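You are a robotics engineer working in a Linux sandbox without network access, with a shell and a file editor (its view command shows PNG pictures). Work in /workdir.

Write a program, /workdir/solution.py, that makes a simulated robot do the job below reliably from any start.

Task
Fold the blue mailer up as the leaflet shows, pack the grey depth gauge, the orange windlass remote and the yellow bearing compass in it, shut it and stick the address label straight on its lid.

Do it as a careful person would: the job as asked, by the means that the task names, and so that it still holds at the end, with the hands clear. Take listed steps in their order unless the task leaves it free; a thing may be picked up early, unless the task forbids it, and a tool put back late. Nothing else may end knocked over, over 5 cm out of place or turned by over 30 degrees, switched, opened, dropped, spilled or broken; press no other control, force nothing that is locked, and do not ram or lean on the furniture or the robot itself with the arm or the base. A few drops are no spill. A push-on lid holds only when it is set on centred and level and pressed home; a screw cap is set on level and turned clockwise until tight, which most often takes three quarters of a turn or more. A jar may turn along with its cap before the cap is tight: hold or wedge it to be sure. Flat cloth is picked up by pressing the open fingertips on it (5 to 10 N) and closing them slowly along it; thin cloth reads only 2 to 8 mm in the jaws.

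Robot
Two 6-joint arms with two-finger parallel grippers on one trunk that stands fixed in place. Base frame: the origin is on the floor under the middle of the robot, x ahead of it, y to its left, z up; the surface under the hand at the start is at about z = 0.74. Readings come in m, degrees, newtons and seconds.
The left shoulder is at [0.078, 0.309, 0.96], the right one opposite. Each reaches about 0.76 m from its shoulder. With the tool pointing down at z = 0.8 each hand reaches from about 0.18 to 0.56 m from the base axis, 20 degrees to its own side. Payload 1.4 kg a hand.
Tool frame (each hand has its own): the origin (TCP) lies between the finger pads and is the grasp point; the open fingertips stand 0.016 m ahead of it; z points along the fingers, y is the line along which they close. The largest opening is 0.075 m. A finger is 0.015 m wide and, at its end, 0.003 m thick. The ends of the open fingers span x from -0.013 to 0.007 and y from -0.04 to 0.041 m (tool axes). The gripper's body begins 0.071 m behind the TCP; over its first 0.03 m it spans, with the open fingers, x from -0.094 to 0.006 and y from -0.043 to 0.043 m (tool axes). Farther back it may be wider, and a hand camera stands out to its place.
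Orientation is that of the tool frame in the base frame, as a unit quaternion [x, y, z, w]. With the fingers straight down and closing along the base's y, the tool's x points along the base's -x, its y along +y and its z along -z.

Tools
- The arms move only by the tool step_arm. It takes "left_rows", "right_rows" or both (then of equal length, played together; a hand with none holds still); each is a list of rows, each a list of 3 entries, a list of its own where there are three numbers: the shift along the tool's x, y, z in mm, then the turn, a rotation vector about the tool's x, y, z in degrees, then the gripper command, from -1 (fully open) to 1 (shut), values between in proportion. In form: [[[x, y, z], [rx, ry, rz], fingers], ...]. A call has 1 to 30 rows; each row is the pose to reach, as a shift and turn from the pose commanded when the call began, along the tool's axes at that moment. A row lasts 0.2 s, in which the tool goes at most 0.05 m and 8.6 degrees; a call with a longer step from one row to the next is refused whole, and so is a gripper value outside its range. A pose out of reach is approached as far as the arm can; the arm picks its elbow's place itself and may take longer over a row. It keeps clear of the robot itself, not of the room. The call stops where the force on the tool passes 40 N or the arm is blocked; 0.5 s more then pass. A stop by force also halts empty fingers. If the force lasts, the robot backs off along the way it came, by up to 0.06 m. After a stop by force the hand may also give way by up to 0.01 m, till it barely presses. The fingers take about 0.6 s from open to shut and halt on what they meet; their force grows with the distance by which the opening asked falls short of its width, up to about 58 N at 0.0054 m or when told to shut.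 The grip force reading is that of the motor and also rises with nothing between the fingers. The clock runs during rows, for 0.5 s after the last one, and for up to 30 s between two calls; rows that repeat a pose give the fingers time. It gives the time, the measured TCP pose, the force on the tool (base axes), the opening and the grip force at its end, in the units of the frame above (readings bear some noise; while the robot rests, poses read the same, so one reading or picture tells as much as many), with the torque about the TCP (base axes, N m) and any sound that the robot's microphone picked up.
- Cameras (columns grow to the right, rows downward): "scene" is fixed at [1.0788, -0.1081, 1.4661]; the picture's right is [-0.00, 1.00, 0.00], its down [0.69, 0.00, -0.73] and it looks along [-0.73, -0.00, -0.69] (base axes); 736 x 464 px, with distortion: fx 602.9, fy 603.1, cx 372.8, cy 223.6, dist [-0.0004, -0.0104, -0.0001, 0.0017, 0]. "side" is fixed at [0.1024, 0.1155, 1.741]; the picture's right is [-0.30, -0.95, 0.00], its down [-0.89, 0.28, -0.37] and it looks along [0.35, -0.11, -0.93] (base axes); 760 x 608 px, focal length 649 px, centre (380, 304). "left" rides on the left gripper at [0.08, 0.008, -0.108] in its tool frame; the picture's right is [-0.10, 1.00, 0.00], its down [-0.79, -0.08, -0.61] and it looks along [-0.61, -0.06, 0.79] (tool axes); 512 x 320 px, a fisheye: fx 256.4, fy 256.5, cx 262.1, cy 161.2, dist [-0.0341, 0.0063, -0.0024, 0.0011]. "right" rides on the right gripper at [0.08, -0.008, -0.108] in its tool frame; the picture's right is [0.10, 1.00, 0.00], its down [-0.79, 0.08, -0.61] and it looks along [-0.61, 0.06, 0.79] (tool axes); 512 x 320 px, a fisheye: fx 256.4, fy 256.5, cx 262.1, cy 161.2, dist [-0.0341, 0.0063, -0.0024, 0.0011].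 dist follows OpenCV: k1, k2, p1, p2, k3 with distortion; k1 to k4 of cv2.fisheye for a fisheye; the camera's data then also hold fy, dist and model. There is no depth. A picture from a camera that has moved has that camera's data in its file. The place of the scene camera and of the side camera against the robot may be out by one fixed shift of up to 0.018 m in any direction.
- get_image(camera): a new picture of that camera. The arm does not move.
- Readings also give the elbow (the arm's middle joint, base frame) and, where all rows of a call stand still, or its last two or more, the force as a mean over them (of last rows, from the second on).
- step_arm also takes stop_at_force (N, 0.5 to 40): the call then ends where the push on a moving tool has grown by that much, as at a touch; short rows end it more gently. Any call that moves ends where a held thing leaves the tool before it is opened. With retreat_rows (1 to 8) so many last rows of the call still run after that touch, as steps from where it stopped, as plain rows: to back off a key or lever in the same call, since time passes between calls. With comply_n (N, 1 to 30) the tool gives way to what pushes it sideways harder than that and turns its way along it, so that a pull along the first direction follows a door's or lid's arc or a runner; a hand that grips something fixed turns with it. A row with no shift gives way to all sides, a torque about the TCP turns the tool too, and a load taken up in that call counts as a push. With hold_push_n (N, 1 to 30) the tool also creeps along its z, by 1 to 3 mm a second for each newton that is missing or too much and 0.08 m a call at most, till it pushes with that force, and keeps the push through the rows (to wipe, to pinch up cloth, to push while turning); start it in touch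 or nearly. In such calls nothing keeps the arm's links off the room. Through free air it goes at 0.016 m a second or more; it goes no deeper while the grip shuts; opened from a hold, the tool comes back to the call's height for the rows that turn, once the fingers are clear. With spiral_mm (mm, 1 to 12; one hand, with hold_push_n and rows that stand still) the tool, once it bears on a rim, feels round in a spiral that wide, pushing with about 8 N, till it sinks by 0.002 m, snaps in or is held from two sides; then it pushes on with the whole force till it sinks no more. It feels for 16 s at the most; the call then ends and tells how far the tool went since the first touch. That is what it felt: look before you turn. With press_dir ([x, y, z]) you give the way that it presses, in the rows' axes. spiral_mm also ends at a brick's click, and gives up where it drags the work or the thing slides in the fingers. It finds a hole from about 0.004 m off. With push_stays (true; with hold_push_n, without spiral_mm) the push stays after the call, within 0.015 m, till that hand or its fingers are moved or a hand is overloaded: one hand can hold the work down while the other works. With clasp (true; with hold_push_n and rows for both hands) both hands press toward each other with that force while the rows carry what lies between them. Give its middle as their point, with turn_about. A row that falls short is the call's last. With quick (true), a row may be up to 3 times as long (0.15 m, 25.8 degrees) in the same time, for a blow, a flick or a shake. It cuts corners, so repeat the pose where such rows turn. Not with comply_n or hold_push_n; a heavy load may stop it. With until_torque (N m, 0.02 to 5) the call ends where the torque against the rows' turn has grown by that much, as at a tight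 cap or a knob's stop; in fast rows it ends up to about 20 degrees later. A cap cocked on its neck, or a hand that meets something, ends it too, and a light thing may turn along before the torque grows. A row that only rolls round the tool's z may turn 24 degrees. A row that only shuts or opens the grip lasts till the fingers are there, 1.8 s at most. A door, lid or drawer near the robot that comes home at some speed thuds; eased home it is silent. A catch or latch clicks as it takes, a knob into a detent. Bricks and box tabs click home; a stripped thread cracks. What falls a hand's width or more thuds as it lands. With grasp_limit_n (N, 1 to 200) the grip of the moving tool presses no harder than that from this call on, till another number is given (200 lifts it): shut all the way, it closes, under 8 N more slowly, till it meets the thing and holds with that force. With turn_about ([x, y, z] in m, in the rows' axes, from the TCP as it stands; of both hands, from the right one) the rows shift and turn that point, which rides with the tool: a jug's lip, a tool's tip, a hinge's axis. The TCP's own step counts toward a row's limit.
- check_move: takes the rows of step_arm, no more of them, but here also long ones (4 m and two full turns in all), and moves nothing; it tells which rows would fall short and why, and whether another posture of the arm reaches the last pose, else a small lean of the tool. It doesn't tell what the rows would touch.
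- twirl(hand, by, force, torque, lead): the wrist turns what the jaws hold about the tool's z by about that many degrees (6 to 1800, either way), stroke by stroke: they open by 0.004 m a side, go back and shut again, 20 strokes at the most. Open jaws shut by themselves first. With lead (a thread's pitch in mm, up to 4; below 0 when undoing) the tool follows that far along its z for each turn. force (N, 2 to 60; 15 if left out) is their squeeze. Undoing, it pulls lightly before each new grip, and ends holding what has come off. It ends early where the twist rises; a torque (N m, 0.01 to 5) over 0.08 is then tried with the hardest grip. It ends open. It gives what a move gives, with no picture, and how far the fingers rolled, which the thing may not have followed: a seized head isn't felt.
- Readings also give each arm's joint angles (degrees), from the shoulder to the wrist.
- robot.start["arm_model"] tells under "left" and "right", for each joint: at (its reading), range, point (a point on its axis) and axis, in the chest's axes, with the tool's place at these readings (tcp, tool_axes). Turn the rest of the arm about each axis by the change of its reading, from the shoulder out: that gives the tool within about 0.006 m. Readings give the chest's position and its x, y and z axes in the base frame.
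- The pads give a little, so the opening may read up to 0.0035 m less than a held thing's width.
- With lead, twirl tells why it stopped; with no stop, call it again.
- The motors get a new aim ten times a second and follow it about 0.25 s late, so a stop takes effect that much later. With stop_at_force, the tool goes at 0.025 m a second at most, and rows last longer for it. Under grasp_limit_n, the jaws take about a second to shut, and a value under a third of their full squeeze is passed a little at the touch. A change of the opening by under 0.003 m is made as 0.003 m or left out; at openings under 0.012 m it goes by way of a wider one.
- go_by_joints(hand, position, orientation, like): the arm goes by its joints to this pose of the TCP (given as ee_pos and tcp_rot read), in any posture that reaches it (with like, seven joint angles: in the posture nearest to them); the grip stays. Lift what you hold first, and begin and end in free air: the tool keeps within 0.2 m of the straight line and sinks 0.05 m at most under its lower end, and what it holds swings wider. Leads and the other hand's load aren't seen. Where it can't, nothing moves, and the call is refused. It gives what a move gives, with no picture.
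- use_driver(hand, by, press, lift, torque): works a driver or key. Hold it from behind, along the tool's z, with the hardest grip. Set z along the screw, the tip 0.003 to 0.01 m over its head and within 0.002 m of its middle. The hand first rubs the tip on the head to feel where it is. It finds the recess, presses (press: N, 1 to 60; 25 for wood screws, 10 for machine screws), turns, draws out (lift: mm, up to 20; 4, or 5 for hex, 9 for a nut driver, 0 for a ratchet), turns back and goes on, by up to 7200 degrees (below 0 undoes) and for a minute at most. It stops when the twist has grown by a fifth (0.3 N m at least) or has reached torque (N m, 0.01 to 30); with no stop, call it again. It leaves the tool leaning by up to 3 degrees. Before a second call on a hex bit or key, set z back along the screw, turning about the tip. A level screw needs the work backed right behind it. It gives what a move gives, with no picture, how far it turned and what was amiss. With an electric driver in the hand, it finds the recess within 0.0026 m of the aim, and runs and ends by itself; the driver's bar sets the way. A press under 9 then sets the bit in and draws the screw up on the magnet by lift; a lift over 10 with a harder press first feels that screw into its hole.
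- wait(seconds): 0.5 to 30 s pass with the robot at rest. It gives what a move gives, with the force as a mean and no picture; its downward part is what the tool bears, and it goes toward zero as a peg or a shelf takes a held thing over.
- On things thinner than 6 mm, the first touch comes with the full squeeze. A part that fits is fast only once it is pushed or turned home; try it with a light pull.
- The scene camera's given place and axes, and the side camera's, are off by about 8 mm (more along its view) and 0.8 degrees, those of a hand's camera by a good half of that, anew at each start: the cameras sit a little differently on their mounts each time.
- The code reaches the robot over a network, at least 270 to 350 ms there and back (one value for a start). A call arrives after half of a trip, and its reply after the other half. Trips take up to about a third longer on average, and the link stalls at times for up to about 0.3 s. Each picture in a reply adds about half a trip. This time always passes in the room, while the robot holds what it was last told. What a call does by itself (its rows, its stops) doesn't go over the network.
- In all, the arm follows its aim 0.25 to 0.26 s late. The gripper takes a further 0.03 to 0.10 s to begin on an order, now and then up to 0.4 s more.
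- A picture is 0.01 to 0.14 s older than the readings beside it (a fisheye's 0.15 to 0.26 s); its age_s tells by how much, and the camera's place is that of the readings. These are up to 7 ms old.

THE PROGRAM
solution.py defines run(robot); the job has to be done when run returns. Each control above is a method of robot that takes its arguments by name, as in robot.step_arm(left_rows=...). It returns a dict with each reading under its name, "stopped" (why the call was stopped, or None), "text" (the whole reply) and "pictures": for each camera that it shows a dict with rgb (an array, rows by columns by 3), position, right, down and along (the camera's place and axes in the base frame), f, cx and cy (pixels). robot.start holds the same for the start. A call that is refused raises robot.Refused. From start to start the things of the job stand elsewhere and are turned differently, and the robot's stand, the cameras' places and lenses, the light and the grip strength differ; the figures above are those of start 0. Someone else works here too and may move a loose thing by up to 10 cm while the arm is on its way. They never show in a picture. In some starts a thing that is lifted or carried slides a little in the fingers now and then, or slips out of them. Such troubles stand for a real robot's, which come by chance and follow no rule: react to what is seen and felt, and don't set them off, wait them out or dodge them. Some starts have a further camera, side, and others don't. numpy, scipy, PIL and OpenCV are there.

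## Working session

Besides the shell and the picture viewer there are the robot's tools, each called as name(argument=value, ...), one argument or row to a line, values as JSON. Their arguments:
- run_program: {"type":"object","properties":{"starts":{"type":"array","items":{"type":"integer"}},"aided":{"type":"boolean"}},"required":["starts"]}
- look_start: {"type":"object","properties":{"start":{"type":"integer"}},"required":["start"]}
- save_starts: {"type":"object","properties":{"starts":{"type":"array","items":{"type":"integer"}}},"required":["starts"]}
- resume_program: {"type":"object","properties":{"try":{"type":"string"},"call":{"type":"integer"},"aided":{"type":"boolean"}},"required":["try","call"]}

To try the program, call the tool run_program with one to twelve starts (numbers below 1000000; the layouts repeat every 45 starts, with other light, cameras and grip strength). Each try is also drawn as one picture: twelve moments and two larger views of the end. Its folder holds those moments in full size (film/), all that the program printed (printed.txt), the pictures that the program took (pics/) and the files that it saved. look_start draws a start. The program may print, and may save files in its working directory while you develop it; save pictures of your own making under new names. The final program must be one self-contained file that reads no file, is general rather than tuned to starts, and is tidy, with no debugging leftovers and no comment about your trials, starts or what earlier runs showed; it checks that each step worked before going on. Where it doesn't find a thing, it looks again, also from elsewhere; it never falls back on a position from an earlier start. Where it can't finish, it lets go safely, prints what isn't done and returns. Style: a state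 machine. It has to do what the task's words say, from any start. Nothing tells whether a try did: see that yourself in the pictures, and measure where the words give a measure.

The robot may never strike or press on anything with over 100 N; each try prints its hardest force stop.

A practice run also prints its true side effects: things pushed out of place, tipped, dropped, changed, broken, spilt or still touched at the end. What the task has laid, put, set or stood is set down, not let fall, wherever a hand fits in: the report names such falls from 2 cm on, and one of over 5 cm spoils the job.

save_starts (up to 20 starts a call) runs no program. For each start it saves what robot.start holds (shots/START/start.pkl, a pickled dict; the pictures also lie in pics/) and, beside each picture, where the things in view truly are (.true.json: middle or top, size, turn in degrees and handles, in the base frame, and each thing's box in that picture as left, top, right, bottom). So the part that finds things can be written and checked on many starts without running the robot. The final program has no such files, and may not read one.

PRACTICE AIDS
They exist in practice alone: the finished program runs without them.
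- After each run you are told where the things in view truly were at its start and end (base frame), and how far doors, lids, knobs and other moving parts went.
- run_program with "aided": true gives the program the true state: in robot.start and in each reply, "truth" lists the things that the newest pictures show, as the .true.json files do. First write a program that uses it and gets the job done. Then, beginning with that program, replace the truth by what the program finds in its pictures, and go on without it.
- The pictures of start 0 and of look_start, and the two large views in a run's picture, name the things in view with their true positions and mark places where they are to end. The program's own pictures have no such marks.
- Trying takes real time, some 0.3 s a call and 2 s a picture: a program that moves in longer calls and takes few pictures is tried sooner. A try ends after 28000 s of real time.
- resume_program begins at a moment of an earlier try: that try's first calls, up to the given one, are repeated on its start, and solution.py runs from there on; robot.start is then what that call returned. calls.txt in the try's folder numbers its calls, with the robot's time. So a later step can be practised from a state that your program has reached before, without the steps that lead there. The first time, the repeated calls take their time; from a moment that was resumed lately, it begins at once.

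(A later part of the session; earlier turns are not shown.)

View /workdir/v/a.png

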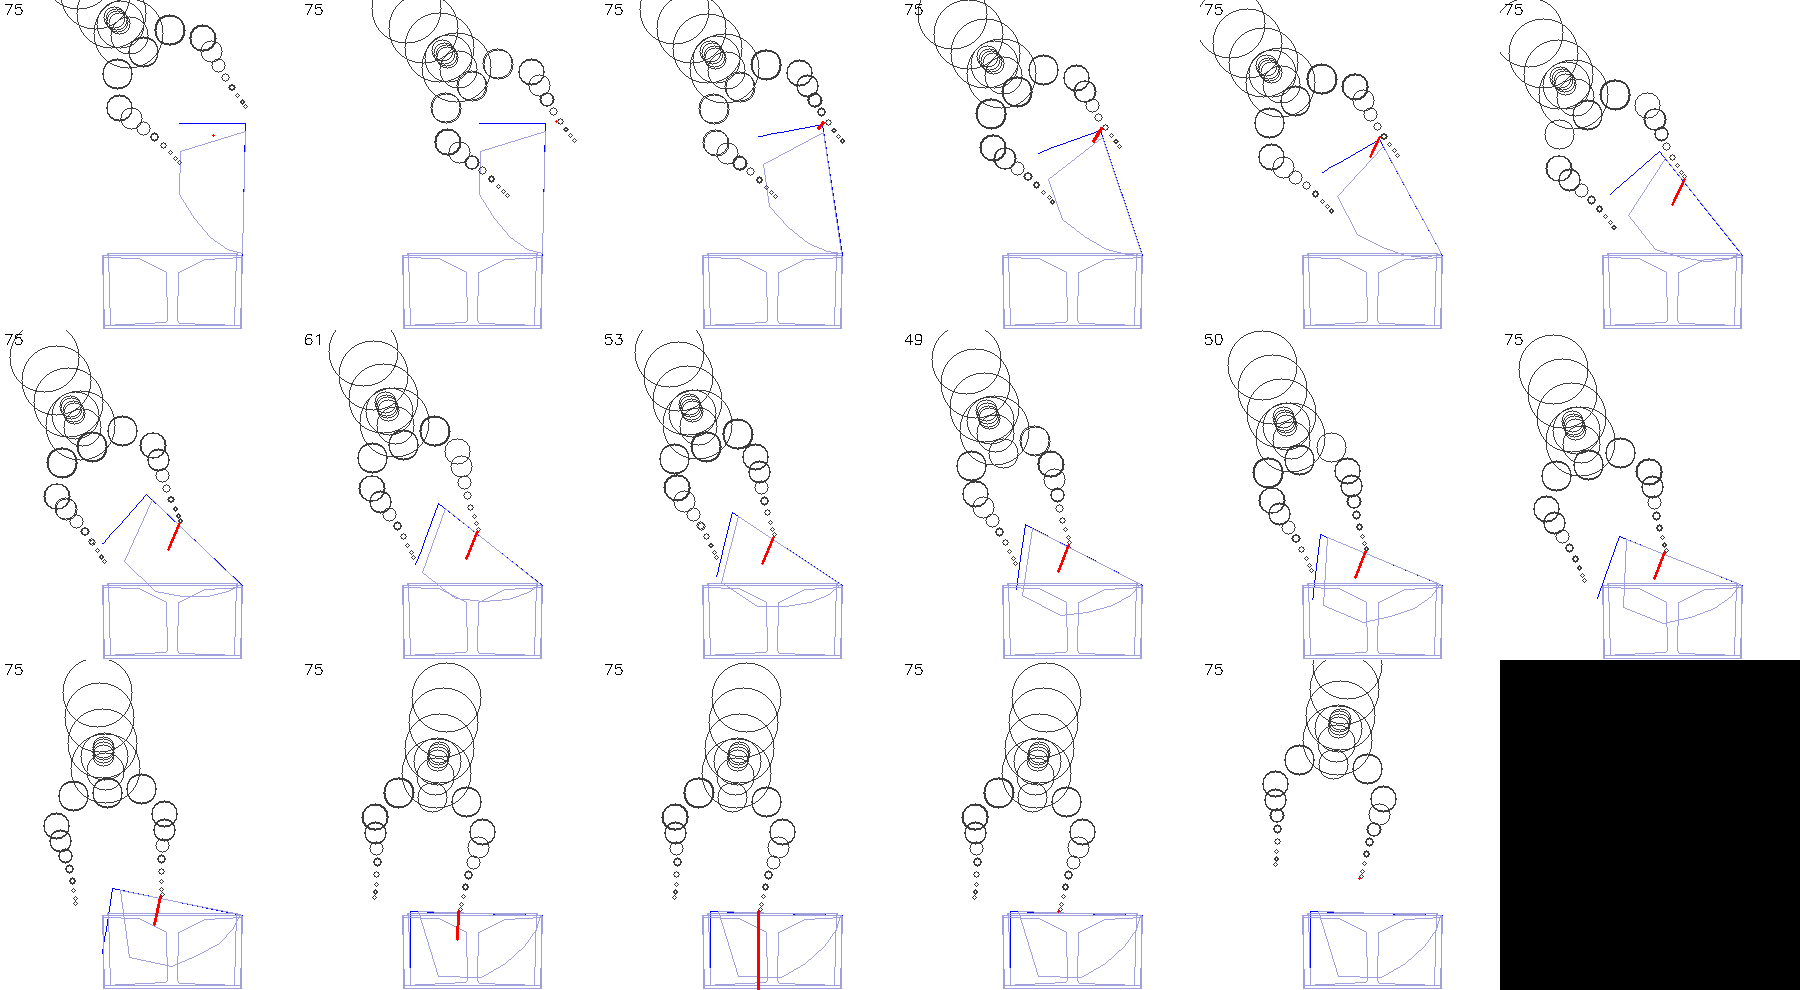

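```bash
cd /workdir; ls; ls dev; cat dev/e32.py; wc -l dev/p*.py dev/x_*.py
```

```text
__pycache__
dev
pics
runs
shots
solution.py
start0
v
e11.py
e12.py
e13.py
e14.py
e15.py
e16.py
e17.py
e18.py
e19.py
e20.py
e21.py
e22.py
e23.py
e24.py
e25.py
e26.py
e27.py
e28.py
e29.py
e30.py
e31.py
e32.py
last.py
lay.py
lib.py
mk.sh
mont.py
old
p10_base.py
p15_body.py
p20_model.py
p25_view.py
p30_fit.py
p40_arm.py
p42_room.py
p44_things.py
p45_eyes.py
p50_work.py
p55_flap.py
p56_lid.py
p57_pack.py
pr.sh
t1.py
t10.py
t11.py
t12.py
t13.py
t14.py
t15.py
t16.py
t17.py
t18.py
t19.py
t2.py
t3.py
t4.py
t5.py
t6.py
t7.py
t8.py
t9.py
t_cal.py
util.py
x_dev.py
x_do.py
zoom.py
def run(robot):
    j=begin(robot,Workplace,('053','packed'))
    try:
        for h,a in j.arms.items():
            a.step=None; print(h,'before',a.reading-a.aim,a.trim); j.motion.anchor(h); print(' after',a.reading-a.aim)
        j.park('left'); see(j,['left','right','scene'],.005,2); sync(j)
        H=do_hold(j,'left','left',lid_sweep(j,'right',['right wing']))
        do_crank(j,'right','right wing',(110,100),WING); print([a.trim for a in j.arms.values()])
        do_squeeze(j,'right','right wing',158); j.park('right'); j.motion.move('left',H['leave']); j.park('left'); checkpoint(j,'wings1')
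        H=do_hold(j,'right','right',lid_sweep(j,'left',['left wing','tuck']))
        do_crank(j,'left','left wing',(110,100),WING)
        do_squeeze(j,'left','left wing',158); checkpoint(j,'wings2')
        do_crank(j,'left','tuck',(110,100,90,80),TUCK,gap=0.018); checkpoint(j,'tuck1')
        do_squeeze(j,'left','tuck',160); j.motion.move('right',H['leave']); j.park('right'); checkpoint(j,'tuck2')
        do_shut(j,'left'); checkpoint(j,'shut'); print([a.trim for a in j.arms.values()])
    finally: finish(j)
   180 dev/p10_base.py
    57 dev/p15_body.py
    68 dev/p20_model.py
    99 dev/p25_view.py
   208 dev/p30_fit.py
   202 dev/p40_arm.py
   119 dev/p42_room.py
    94 dev/p44_things.py
   101 dev/p45_eyes.py
   190 dev/p50_work.py
   261 dev/p55_flap.py
    61 dev/p56_lid.py
    48 dev/p57_pack.py
    67 dev/x_dev.py
   216 dev/x_do.py
  1971 total
```

```bash
cd /workdir/dev; cat x_do.py
```

```text
PUSH_ANGLES=[(-180,180),(-50,50),(-45,45)]*2
def best_hand(j,build,bounds,hands=SIDE,bonus=lambda p:0):
    R=[(h,*j.plan(h,build,bounds)) for h in hands]
    h,p,s=max(R,key=lambda r:min(r[2],0.8)+bonus(r[1])); print('  plan',h,report(j,h,build,p)); return h,p
def errs(j):
    T=true_folds(j); return ' '.join('%s %.0f/%.0f'%(k,j.mailer.folds[k],v) for k,v in T.items() if abs(v-j.mailer.folds[k])>1.5)
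def see(j,cams,*a,**k):
    f=j.look(cams,*a,**k); print('  look',cams,'q %.2f'%f.quality,j.mailer.place[:2,3].round(4),errs(j)); return f
def arrive(j,h,make,**k):
    s=make()['hover'][0]; j.travel(h,s.pose,s.opening); see(j,[h,'scene'],**k); M=make()
    j.motion.move(h,M['hover']); j.motion.settle([h]); return M
def clear(j,h):
    if j.arms[h].pose[2,3]<0.93: j.park(h)
def do_pinch(j,name,along,hands=SIDE,hold=10):
    build=lambda *p:edge_pinch(j.mailer,name,*p)
    h,p=best_hand(j,build,[along,(-1,1),(-35,35),(25,60)],hands,lambda p:p[3]/60); clear(j,OTHER[h])
    M=arrive(j,h,lambda:build(*p))
    j.motion.move(h,M['land'],speed=0.006)
    j.motion.move(h,M['squeeze'],grasp_limit_n=8)
    j.motion.move(h,M['lift'],grasp_limit_n=8,rate=3); say(j,'lift',h)
    if hold: j.motion.wait(hold)
    j.motion.move(h,M['leave'],grasp_limit_n=200)
    j.mailer=j.mailer.folded({name:0.6*(j.mailer.folds[name]+p[3])-5}); see(j,[h,'scene'],folds={name:8}); say(j,'pinched '+name); return h
def plan_hold(j,h,states,other,panels=('floor',),u=(-.05,.05),v=(-.09,.09)):
    build=lambda *p:bear_down([j.mailer.folded(s.folds) for s in states],panels,*p)
    p,s=j.plan(h,build,[u,v,(-180,180),(-40,40)],other); print('  hold',h,report(j,h,build,p,other))
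    return build(*p),s
def with_helper(j,build,bounds,S,hands,**k):
    best=None
    for h in hands:
        o=OTHER[h]; p,s=j.plan(h,build,bounds)
        if s<0 and best: continue
        H,sh=plan_hold(j,o,S,j.sweep(h,build(*p)),**k)
        if sh<0.7: p,s=j.plan(h,build,bounds,j.sweep(o,H)); H,sh=plan_hold(j,o,S,j.sweep(h,build(*p)),**k)
        print('  plan',h,report(j,h,build,p,j.sweep(o,H)))
        if best is None or min(s,sh)>best[0]: best=(min(s,sh),h,p,H)
        if best[0]>0.7: break
    _,h,p,H=best; clear(j,h); o=OTHER[h]
    j.travel(o,H['hover'][0].pose,0.04,settle=False); j.motion.move(o,H['land'],speed=0.008)
    return h,p,H
def watch(j,h,steps,tag,boost=1,adapt=True,**k):
    for st in steps:
        b=j.motion.bear(h,[st],boost,**k)
        if adapt: boost=b
        j.eyes.view('scene'); say(j,'%s [%s] lag %.1f boost %.2f'%(tag,brief({n:st.card.folds[n] for n in st.touch}) if st.card else '',1000*apart(j.arms[h].pose,st.pose)[0],b),h)
    return boost
def do_push(j,name,along,angles,hands=SIDE,hold=10,**k):
    S=lambda:[j.mailer.folded({name:a}) for a in [j.mailer.folds[name]]+[a for a in angles[:-1] if a>j.mailer.folds[name]+5]+[angles[-1]]]
    build=lambda *p:push(S(),name,*p)
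    h,p,H=with_helper(j,build,[along,(.012,.02)]+PUSH_ANGLES,S(),hands,**k)
    M=arrive(j,h,lambda:build(*p),folds={name:3})
    j.motion.move(h,M['enter'],speed=0.012)
    b=j.motion.bear(h,M['fold'],speed=0.008); b=watch(j,h,M['fold'][-1:],'push',b,speed=0.008)
    j.motion.wait(hold)
    j.motion.move(h,[s.boosted(b) for s in M['leave']],speed=0.015)
    j.mailer=j.mailer.folded({name:angles[-1]}); see(j,[h,'scene'],folds={name:8}); say(j,'pushed '+name)
    j.motion.move(OTHER[h],H['leave']); return h
ROLL=[(-.018,.018),(.012,.02),(-40,40),(10,60),(-40,40),(-46,20),(-.042,-.015)]
HOIST=[(.08,.115),(.02,.047),(-90,120),(-1,1)]
def stroke(m,name,crease,top,end,press,*p,**k):
    S=bending(m,{crease:top},{crease:end}); n=1+int(np.argmax([s.folds[crease] for s in S]))
    return crank(m,name,[crease],S[:n],S[n:],press,*p,**k)
def do_hoist(j,h='right'):
    name=h+' back ear'; o=OTHER[h]
    S=[j.mailer.folded({'back':a}) for a in (0,30,60,92)]
    sw=[]
    for rest,top in ((0,56),(26,74),(45,92)):
        m=j.mailer.folded({'back':rest}); build=lambda *p:stroke(m,name,'back',top,top if top==92 else springs_to(top)-3,5,*p)
        p,s=j.plan(h,build,HOIST); sw.append(j.sweep(h,build(*p)))
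    sw[0].balls=np.vstack([x.balls for x in sw]); sw[0].told=np.vstack([x.told for x in sw])
    H,s=plan_hold(j,o,S,sw[0]); clear(j,h)
    j.travel(o,H['hover'][0].pose,0.04,settle=False); j.motion.move(o,H['land'],speed=0.008)
    for stroke in range(4):
        for top in (92,80,68,56,44):
            build=lambda *p:stroke(j.mailer.folded({name:94}),name,'back',top,top if top==92 else springs_to(top)-3,5,*p)
            p,s=j.plan(h,build,HOIST,j.posture(o)); print('  hoist',top,report(j,h,build,p,j.posture(o)))
            if s>0.3: break
        M=arrive(j,h,lambda:build(*p),folds={name:3,'back':3})
        j.motion.move(h,M['enter'],speed=0.012); j.motion.move(h,M['shut'],grasp_limit_n=200)
        j.motion.move(h,M['fold']); j.motion.wait(1 if top==92 else 8); j.mailer=M['fold'][-1].card; see(j,['scene',o],folds={'back':5}); say(j,'top',h)
        if top==92: break
        j.motion.move(h,M['ease']); j.motion.move(h,M['leave'],speed=0.015); j.mailer=M['leave'][-1].card.folded({name:86})
        see(j,[h,'scene'],0.004,1.5,folds={'back':6}); say(j,'stroke')
    s=M['fold'][-1]
    for f in (8,):
        j.motion.move(h,[Step(s.pose,CARD,-f*Z,told=0,moment=s.moment)]*2); see(j,['scene',o],folds={'back':3}); say(j,'stay',h)
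    j.motion.move(o,H['leave']); see(j,['scene',o],folds={'back':3}); say(j,'alone',h)
    return M
def do_roll(j,h,side,p,verbose=False):
    M=arrive(j,h,lambda:roll(j.mailer,side,*p),folds={side+' inner':3})
    def go(part,**k):
        if verbose: watch(j,h,M[part],part,1,False,**k)
        else: j.motion.move(h,M[part][:-1] or M[part],**k); watch(j,h,M[part][-1:],part,1,False,**k)
    j.motion.move(h,M['enter'],speed=0.012)
    go('lift',speed=0.008)
    j.motion.move(h,M['spread'],speed=0.004); go('stand',speed=0.006); j.motion.wait(3)
    go('over',speed=0.004); go('down',speed=0.004,slips=5); go('lean',speed=0.008,rate=3,slips=5); checkpoint(j,'lean'+side)
    c=j.motion.clicks
    watch(j,h,M['seat'],'seat',1,False,speed=0.003,slips=5)
    for st in M['rock']:
        if j.motion.clicks>c: break
        watch(j,h,[st],'rock',1,False,rate=1.5,slips=5)
    assert j.motion.clicks>c
    j.motion.move(h,M['leave'][:1],slips=5); j.mailer=M['leave'][-1].card; see(j,[h,'scene'],0.008,4); say(j,'rolled')
    return M
WALL_GRIP=[(-.042,.03),(.022,.045),(-46,46),(-1,1)]
def between(a,b,n=4,lift=0.004):
    d=inverse(a)@b; yaw=math.degrees(math.atan2(d[1,0],d[0,0]))
    return [a@frame(turn(Z,yaw*t),d[:3,3]*t+(0,0,lift*(0<t<1))) for t in np.r_[0.02,np.linspace(0,1,n)[1:-1],0.98,1]]
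def do_carry(j,h,side,target):
    build=lambda *p:wall_grip(j.mailer,between(j.mailer.place,target),side,*p)
    p,s=j.plan(h,build,WALL_GRIP,j.posture(OTHER[h])); print('  grip',report(j,h,build,p))
    M=arrive(j,h,lambda:build(*p),metres=0.005,degrees=2)
    j.motion.move(h,M['enter'],speed=0.012); j.motion.move(h,M['shut'],grasp_limit_n=25)
    j.motion.move(h,M['carry'],speed=0.015,rate=3); j.motion.move(h,M['leave'],speed=0.015); j.mailer=M['stay'][0].card
    see(j,[h,OTHER[h],'scene'],0.005,2); say(j,'carried',h)
def do_hold(j,h,side,other):
    build=lambda *p:wall_grip(j.mailer,[j.mailer.place],side,*p)
    p,s=j.plan(h,build,WALL_GRIP,other); print('  hold',report(j,h,build,p,other))
    M=arrive(j,h,lambda:build(*p))
    j.motion.move(h,M['enter'],speed=0.012); j.motion.move(h,M['shut'],grasp_limit_n=25); j.motion.move(h,M['stay'])
    return M
def worst(j,h,M,n=3):
    a=j.arms[h]; R=[]
    for part,steps in M.parts.items():
        for k,s in enumerate(steps):
            if s.card is None: continue
            q=a.true.solve(s.pose)[0]; P=Posture(a,q[None],np.array([s.opening]),s.yielding(a.true.frames(q))[None]); g=panel_gaps(P.balls,s.card.frames())[0]
            if s.touch:
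                g[FINGERTIPS]=1
                for nm in s.touch: g[FINGERS,NAMES.index(nm)]=1
            r=g/BERTH[:,None]; b,p=np.unravel_index(r.argmin(),r.shape)
            R.append((round(float(r.min()),2),part,k,NAMES[p],int(b),(SHUT_HAND[b]*1000).round().tolist() if b<HAND else 'arm',q.round().tolist()))
    for r in sorted(R)[:n]: print('   ',*r)
def tr(j,n):
    t=[t for t in j.motion.robot.truth if t['name']==n]
    return '%s %s yaw %.0f tilt %.0f'%(n.split()[-1],t[0]['centre'],t[0]['yaw'],t[0]['tilt']) if t else '-'
def yaw_of(P): return math.degrees(math.atan2(P[1,0],P[0,0]))
def find_things(j,V):
    P,q=search(V,BOARD,BOARD_TOP); B,m=refine(V,BOARD,P,(.01,.01,8),j.random); print('board',q,m)
    if B[0,0]<0: B=B@frame(turn(Z,180))
    j.board=B=B@shift(0,0,-.009); j.places={}
    j.room.add('board',B,(.14,.08,.009)); j.room.add('basket',B@shift(.1,.25,0),(.2,.15,.1)); j.room.add('leaflet',B@shift(.35,-.36,0),(.17,.28,.3))
    for n,sh in ITEMS.items():
        P,q=search(V,sh,BOARD_TOP); P,m=refine(V,sh,P,(.008,.008,12),j.random,other=['green']); j.places[n]=P
        j.room.add(n,P,(*sh.half,sh.height)); print(n,'%.2f %.2f'%(q,m),P[:2,3],round(yaw_of(P)),tr(j,n))
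    P,q=search(V,LABEL,FEEDER_TOP); j.label,m=refine(V,LABEL,P,(.008,.008,10),j.random,other=('dark','wood')); print('label',q,m,j.label[:2,3],yaw_of(j.label))
    j.room.add('feeder',j.label@shift(.039,0,-.075),(.06,.06,.075)); j.room.add('label',j.label,(.045,.035,.001))
def see_item(j,n,cams,doubt=(.008,.008,8),other=('green',)):
    V=[j.eyes.view(c) for c in cams]; P,m=refine(V,ITEMS[n],j.places[n],doubt,j.random,other=other,card=j.mailer.frames()); j.places[n]=P
    print('  item %.2f'%m,P[:2,3],round(yaw_of(P)),tr(j,n)); return m
def do_pack(j,n,h='left'):
    sh=ITEMS[n]; j.room.boxes.pop(n,0); rnd=sh.turns==1
    def parts(along,lean,flip,askew,tilt,cant,spin):
        g=item_grip(sh,along,lean,flip); slot=j.mailer.place@shift(*SLOTS[n],CARD)@frame(turn(Z,spin if rnd else 90+90*sign(spin)))
        return g,slot,take(j.mailer,sh,j.places[n],g,askew,tilt),lay(j.mailer,sh,slot,g,cant)
    def build(*p): _,_,a,b=parts(*p); return joined(take=a,lay=b)
    a=sh.half[0]*0.4*(not rnd)
    p,s=j.plan(h,build,[(-a,a),(-45,45),(-1,1),(-180,180) if rnd else(-32,32),(-8,8),(-12,12),(-180,180)],j.posture(OTHER[h])); print(report(j,h,build,p))
    st=parts(*p)[2]['hover'][0]; j.travel(h,st.pose,st.opening); see_item(j,n,[h])
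    g,slot,M,_=parts(*p); j.motion.move(h,M['hover']); j.motion.settle([h])
    j.motion.move(h,M['enter'],speed=0.012); j.motion.move(h,M['shut'],grasp_limit_n=25); say(j,'shut',h)
    j.motion.move(h,M['lift'],speed=0.015); j.eyes.view(h); say(j,'lift',h); print(tr(j,n))
    st=parts(*p)[3]['hover'][0]; end=j.arms[h].true.solve(st.pose)[0]
    for k in range(3):
        route=j.room.route(j.arms[h],end,st.opening,j.mailer.frames(),j.posture(OTHER[h]),moved_balls(inverse(g),item_balls(sh)))
        try: j.motion.move(h,[Step(j.arms[h].true.tool(q),0) for q in route]); j.motion.settle([h]); break
        except Setback as e: say(j,'carry stop %s'%e,h)
    see(j,[h,'scene'],0.004,2); say(j,'over',h); print(tr(j,n),(j.arms[h].pose@inverse(g))[:3,3])
    _,slot,_,M=parts(*p); j.motion.move(h,M['hover']); j.motion.settle([h])
    j.motion.move(h,M['lower'],speed=0.012); j.eyes.view(h); say(j,'down',h); print(tr(j,n))
    j.motion.move(h,M['leave'],speed=0.012); j.places[n]=slot; see_item(j,n,[h],other=['blue']); print('   wanted',slot[:2,3]); say(j,'left',h)
    j.room.add(n,j.places[n],(*sh.half,sh.height))
WING=[(.15,.235),(.015,.048),(-100,100),(-1,1)]; TUCK=[(-.08,.08),(.012,.05),(-110,110),(-1,1)]
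def do_crank(j,h,name,tops,bounds,hold=10,gap=0.018,press=0):
    for top in tops:
        build=lambda *p:stroke(j.mailer,name,name,top,springs_to(top),press,*p,gap=gap)
        p,s=j.plan(h,build,bounds,j.posture(OTHER[h])); print('  crank',name,top,report(j,h,build,p,j.posture(OTHER[h])))
        if s>0.4: break
    M=arrive(j,h,lambda:build(*p),folds={name:3,'lid':3})
    j.motion.move(h,M['enter'],speed=0.012); j.motion.move(h,M['shut'],grasp_limit_n=200)
    assert j.arms[h].opening>0.001
    j.motion.move(h,M['fold']); j.motion.wait(hold); j.eyes.view('scene'); say(j,'top',h)
    j.motion.move(h,M['ease']); j.motion.move(h,M['leave'],speed=0.015,slips=3); j.mailer=M['leave'][-1].card
    see(j,[h,'scene'],0.004,1.5,folds={name:6,'lid':5}); say(j,'cranked')
def squeeze_bounds(name): return [(-.06,.06) if name=='tuck' else(.185,.215),(.04,.048),(-75,75),(0,25),(-1,1)]
def squeezing(m,name,top): return [m.folded({})]+bending(m,{name:top},{name:springs_to(top)})
def do_squeeze(j,h,name,top,hold=10):
    build=lambda *p:squeeze(squeezing(j.mailer,name,top),name,*p)
    p,s=j.plan(h,build,squeeze_bounds(name),j.posture(OTHER[h])); print('  squeeze',name,report(j,h,build,p,j.posture(OTHER[h])))
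    M=arrive(j,h,lambda:build(*p),folds={name:3,'lid':3})
    j.motion.move(h,M['enter'],speed=0.012)
    n=1+int(np.argmax([s.card.folds[name] for s in M['fold']]))
    watch(j,h,M['fold'][:n],'sq',1,False,speed=0.008,slips=3); j.motion.wait(hold)
    j.motion.move(h,M['fold'][n:]+M['leave'],speed=0.012,slips=3); j.mailer=M['leave'][-1].card
    see(j,[h,'scene'],0.004,1.5,folds={name:6,'lid':5}); say(j,'squeezed')
SHUT=[(-.06,.06),(.035,.07),(25,40),(0,35),(-30,30),(-1,1)]
def do_shut(j,h):
    build=lambda *p:shut(j.mailer,*p)
    p,s=j.plan(h,build,SHUT,j.posture(OTHER[h])); print('  shut',report(j,h,build,p,j.posture(OTHER[h])))
    M=arrive(j,h,lambda:build(*p),folds={'tuck':3,'lid':3})
    j.motion.move(h,M['enter'],speed=0.012)
    for part in('tip','lead','press'): watch(j,h,M[part],part,1,False,speed=0.008,slips=3)
    j.motion.wait(5); watch(j,h,M['leave'],'leave',1,False,speed=0.008,slips=3); j.mailer=M['leave'][-1].card
    j.motion.wait(5); see(j,[h,'scene'],0.004,1.5,folds={'lid':8}); say(j,'shut')

def merged(*sw):
    sw[0].balls=np.vstack([x.balls for x in sw]); sw[0].told=np.vstack([x.told for x in sw]); return sw[0]
def lid_sweep(j,h,names):
    sw=[]
    for name in names:
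        build=lambda *p:stroke(j.mailer,name,name,95,55,0,*p)
        p,s=j.plan(h,build,TUCK if name=='tuck' else WING); sw.append(j.sweep(h,build(*p)))
        build=lambda *p:squeeze(squeezing(j.mailer.folded({name:55}),name,160),name,*p)
        p,s=j.plan(h,build,squeeze_bounds(name)); sw.append(j.sweep(h,build(*p)))
    return merged(*sw)
```

resume_program(
  try="053_start14",
  call=523,
  aided=true,
)

```text
start 14: the program ran to its end; ended at 1495 s after 190 calls; force stops 0; side effects: ml box lid is still touched; ml box flap is still touched; picture: runs/054_start14/film.png
truly, at the start (base frame, m): blue mailer middle [0.394, -0.033, 0.741], turned -76.0 degrees; grey depth gauge middle [0.628, 0.269, 0.758], turned -97.0 degrees; blue mailer inside top [0.397, -0.032, 0.743], turned -76.0 degrees; orange windlass remote middle [0.538, 0.275, 0.758], turned -90.0 degrees; yellow bearing compass middle [0.454, 0.281, 0.758], turned -94.0 degrees; address label middle [0.533, -0.335, 0.815], turned -53.0 degrees; blue mailer front wall middle [0.302, -0.057, 0.741], turned to 0.0 degrees (shut 90.0, open 0.0); blue mailer right front ear middle [0.334, -0.18, 0.741], turned to -0.0 degrees (shut 90.0, open 0.0); blue mailer right outer wall middle [0.427, -0.166, 0.741], turned to 0.0 degrees (shut 90.0, open 0.0); blue mailer right wall top middle [0.436, -0.202, 0.741], turned to 0.0 degrees (shut 90.0, open 0.0); blue mailer right inner wall middle [0.445, -0.237, 0.741], turned to 0.0 degrees (shut 90.0, open 0.0); blue mailer left front ear middle [0.271, 0.067, 0.741], turned to -0.0 degrees (shut 90.0, open 0.0); blue mailer right back ear middle [0.516, -0.134, 0.741], turned to 0.0 degrees (shut 90.0, open 0.0); blue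 mailer back wall middle [0.486, -0.01, 0.741], turned to -0.0 degrees (shut 90.0, open 0.0); blue mailer left outer wall middle [0.36, 0.099, 0.741], turned to 0.0 degrees (shut 90.0, open 0.0); blue mailer left wall top middle [0.351, 0.135, 0.741], turned to 0.0 degrees (shut 90.0, open 0.0)
truly, at the end (base frame, m): blue mailer middle [0.37, 0.031, 0.741], turned -89.0 degrees; grey depth gauge middle [0.383, 0.082, 0.752], turned -177.0 degrees; orange windlass remote middle [0.372, 0.026, 0.752], turned -179.0 degrees; address label middle [0.533, -0.335, 0.815], turned -53.0 degrees; blue mailer lid middle [0.42, 0.032, 0.868], turned to 8.7 degrees (shut 90.0, open 0.0); blue mailer tuck flap middle [0.38, 0.031, 0.932], turned to 69.1 degrees (shut 90.0, open 0.0); blue mailer right lid wing middle [0.397, -0.06, 0.864], turned to 92.1 degrees (shut 90.0, open 0.0); blue mailer left lid wing middle [0.393, 0.122, 0.864], turned to 93.4 degrees (shut 90.0, open 0.0); blue mailer back wall middle [0.431, 0.032, 0.775], turned to 91.1 degrees (shut 90.0, open 0.0); blue mailer right wall top middle [0.372, -0.069, 0.809], turned to 82.4 degrees (shut 90.0, open 0.0); blue mailer left wall top middle [0.367, 0.131, 0.809], turned to 75.2 degrees (shut 90.0, open 0.0); blue mailer front wall middle [0.308, 0.029, 0.775], turned to 89.5 degrees (shut 90.0, open 0.0); blue mailer right inner wall middle [0.372, -0.066, 0.776], turned to 97.0 degrees (shut 90.0, open 0.0); blue mailer right outer wall middle [0.372, -0.073, 0.775], turned to 89.6 degrees (shut 90.0, open 0.0); blue mailer left inner wall middle [0.367, 0.127, 0.777], turned to 104.0 degrees (shut 90.0, open 0.0); blue mailer left back ear middle [0.401, 0.132, 0.773], turned to 89.6 degrees (shut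 90.0, open 0.0)
truly, parts that move: blue mailer front wall turns from 90 (shut) to 0 (open) degrees: 0 at the start, 0 to 89.5 on the way, 89.5 at the end; blue mailer right front ear turns from 90 (shut) to 0 (open) degrees: -0 at the start, -0 to 89.6 on the way, 89.6 at the end; blue mailer right outer wall turns from 90 (shut) to 0 (open) degrees: 0 at the start, 0 to 89.7 on the way, 89.6 at the end; blue mailer right wall top turns from 90 (shut) to 0 (open) degrees: 0 at the start, 0 to 83.8 on the way, 82.4 at the end; blue mailer right inner wall turns from 90 (shut) to 0 (open) degrees: 0 at the start, 0 to 97 on the way, 97 at the end; blue mailer left front ear turns from 90 (shut) to 0 (open) degrees: -0 at the start, -0 to 89.6 on the way, 89.6 at the end; blue mailer right back ear turns from 90 (shut) to 0 (open) degrees: 0 at the start, 0 to 89.6 on the way, 89.5 at the end; blue mailer back wall turns from 90 (shut) to 0 (open) degrees: -0 at the start, -0 to 91.2 on the way, 91.1 at the end
RfrontE=90 |
689 tip [lid=48 tuck=71] lag 8.7 boost 1.23 l tip [-17.6  -8.1 110.1] op 74.9 sq 2 F [1. 2. 4.] | lid=28 tuck=70 Rwing=92 Lwing=94 front=90 Rtop=82 back=91 Ltop=75 Rinner=97 RfrontE=90 |
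691 lead [lid=53 tuck=108] lag 9.2 boost 1.24 l tip [-14.5  -8.2 106.7] op 67.3 sq 2 F [1. 1. 2.] | lid=27 tuck=71 Rwing=92 Lwing=94 front=90 back=91 Rtop=82 Ltop=75 Rinner=97 Router=90 |
693 lead [lid=58 tuck=110] lag 13.4 boost 1.32 l tip [-10.6 -10.9 104.5] op 60.0 sq 4 F [ 1. -2.  5.] | lid=20 tuck=77 Rwing=92 Lwing=93 back=91 Rtop=82 front=90 Ltop=75 Rinner=97 Router=90 |
695 lead [lid=64 tuck=110] lag 17.0 boost 1.42 l tip [ -9.1 -11.5 100.8] op 57.4 sq 4 F [2. 0. 4.] | lid=18 tuck=83 Rwing=92 back=91 Lwing=93 Rtop=82 front=90 Ltop=75 Rinner=97 Router=90 |
697 lead [lid=69 tuck=106] lag 20.0 boost 1.54 l tip [-10.  -10.9  98.8] op 57.8 sq 5 F [ 1. -0.  8.] | lid=19 tuck=84 Rwing=92 back=91 Lwing=93 Rtop=82 front=90 Ltop=75 Rinner=97 Router=90 |
699 press [lid=70 tuck=71] lag 15.5 boost 1.41 l tip [-23.1 -11.2  93.4] op 74.9 sq 1 F [ 2. -1.  4.] | lid=24 tuck=82 Rwing=92 back=91 Lwing=93 front=90 Rtop=82 Ltop=75 Rinner=97 Router=90 |
701 press [lid=80 tuck=71] lag 24.5 boost 1.94 l tip [-21.2 -10.   97.8] op 74.9 sq 2 F [1. 1. 6.] | lid=19 tuck=79 Rwing=92 Lwing=93 back=91 Rtop=82 front=90 Ltop=75 Rinner=97 Router=90 |
703 press [lid=90 tuck=71] lag 36.6 boost 2.20 l tip [-15.5  -9.8 104.3] op 74.9 sq 0 F [-1.  2. 12.] | lid=10 tuck=79 Rwing=92 Lwing=93 back=91 Rtop=82 front=90 Ltop=75 Rinner=97 Router=90 |
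705 press [lid=90 tuck=71] lag 34.1 boost 1.32 l tip [-16.3 -10.3 101.4] op 74.9 sq 0 F [-0. -1. 24.] | lid=10 tuck=79 Rwing=92 Lwing=93 back=91 Rtop=82 front=90 Ltop=75 Rinner=97 Router=90 |
708 leave [lid=90 tuck=71] lag 38.2 boost 1.00 l tip [-14.3 -10.6 105.2] op 74.9 sq 0 F [ 1. -2. 12.] | lid=10 tuck=79 Rwing=92 Lwing=93 back=91 Rtop=82 front=90 Ltop=75 Rinner=97 Router=90 |
710 leave [lid=90 tuck=71] lag 17.4 boost 1.00 l tip [-27.8  -9.2 118.6] op 74.9 sq 2 F [ 2. -0.  1.] | lid=9 tuck=69 Rwing=92 Lwing=93 back=91 Rtop=82 Ltop=75 front=90 Rinner=97 Router=90 |
  look ['left', 'scene'] q 0.46 [0.354 0.03 ] lid 88/9 tuck 71/69 right wing 89/92 left wing 95/93 back 90/91
713 shut  | lid=9 tuck=69 Rwing=92 Lwing=93 back=91 Rtop=82 Ltop=75 front=90 Rinner=97 Router=90 Linner=104 | [0.37, 0.031, 0.741] 1.0 0
CHECKPOINT shut 713 t 1494.1
[array([-0.007, -0.069,  0.006, -0.13 , -0.103, -0.008]), array([ 0.28 ,  0.158, -0.236, -0.064,  0.001, -0.061])]
```

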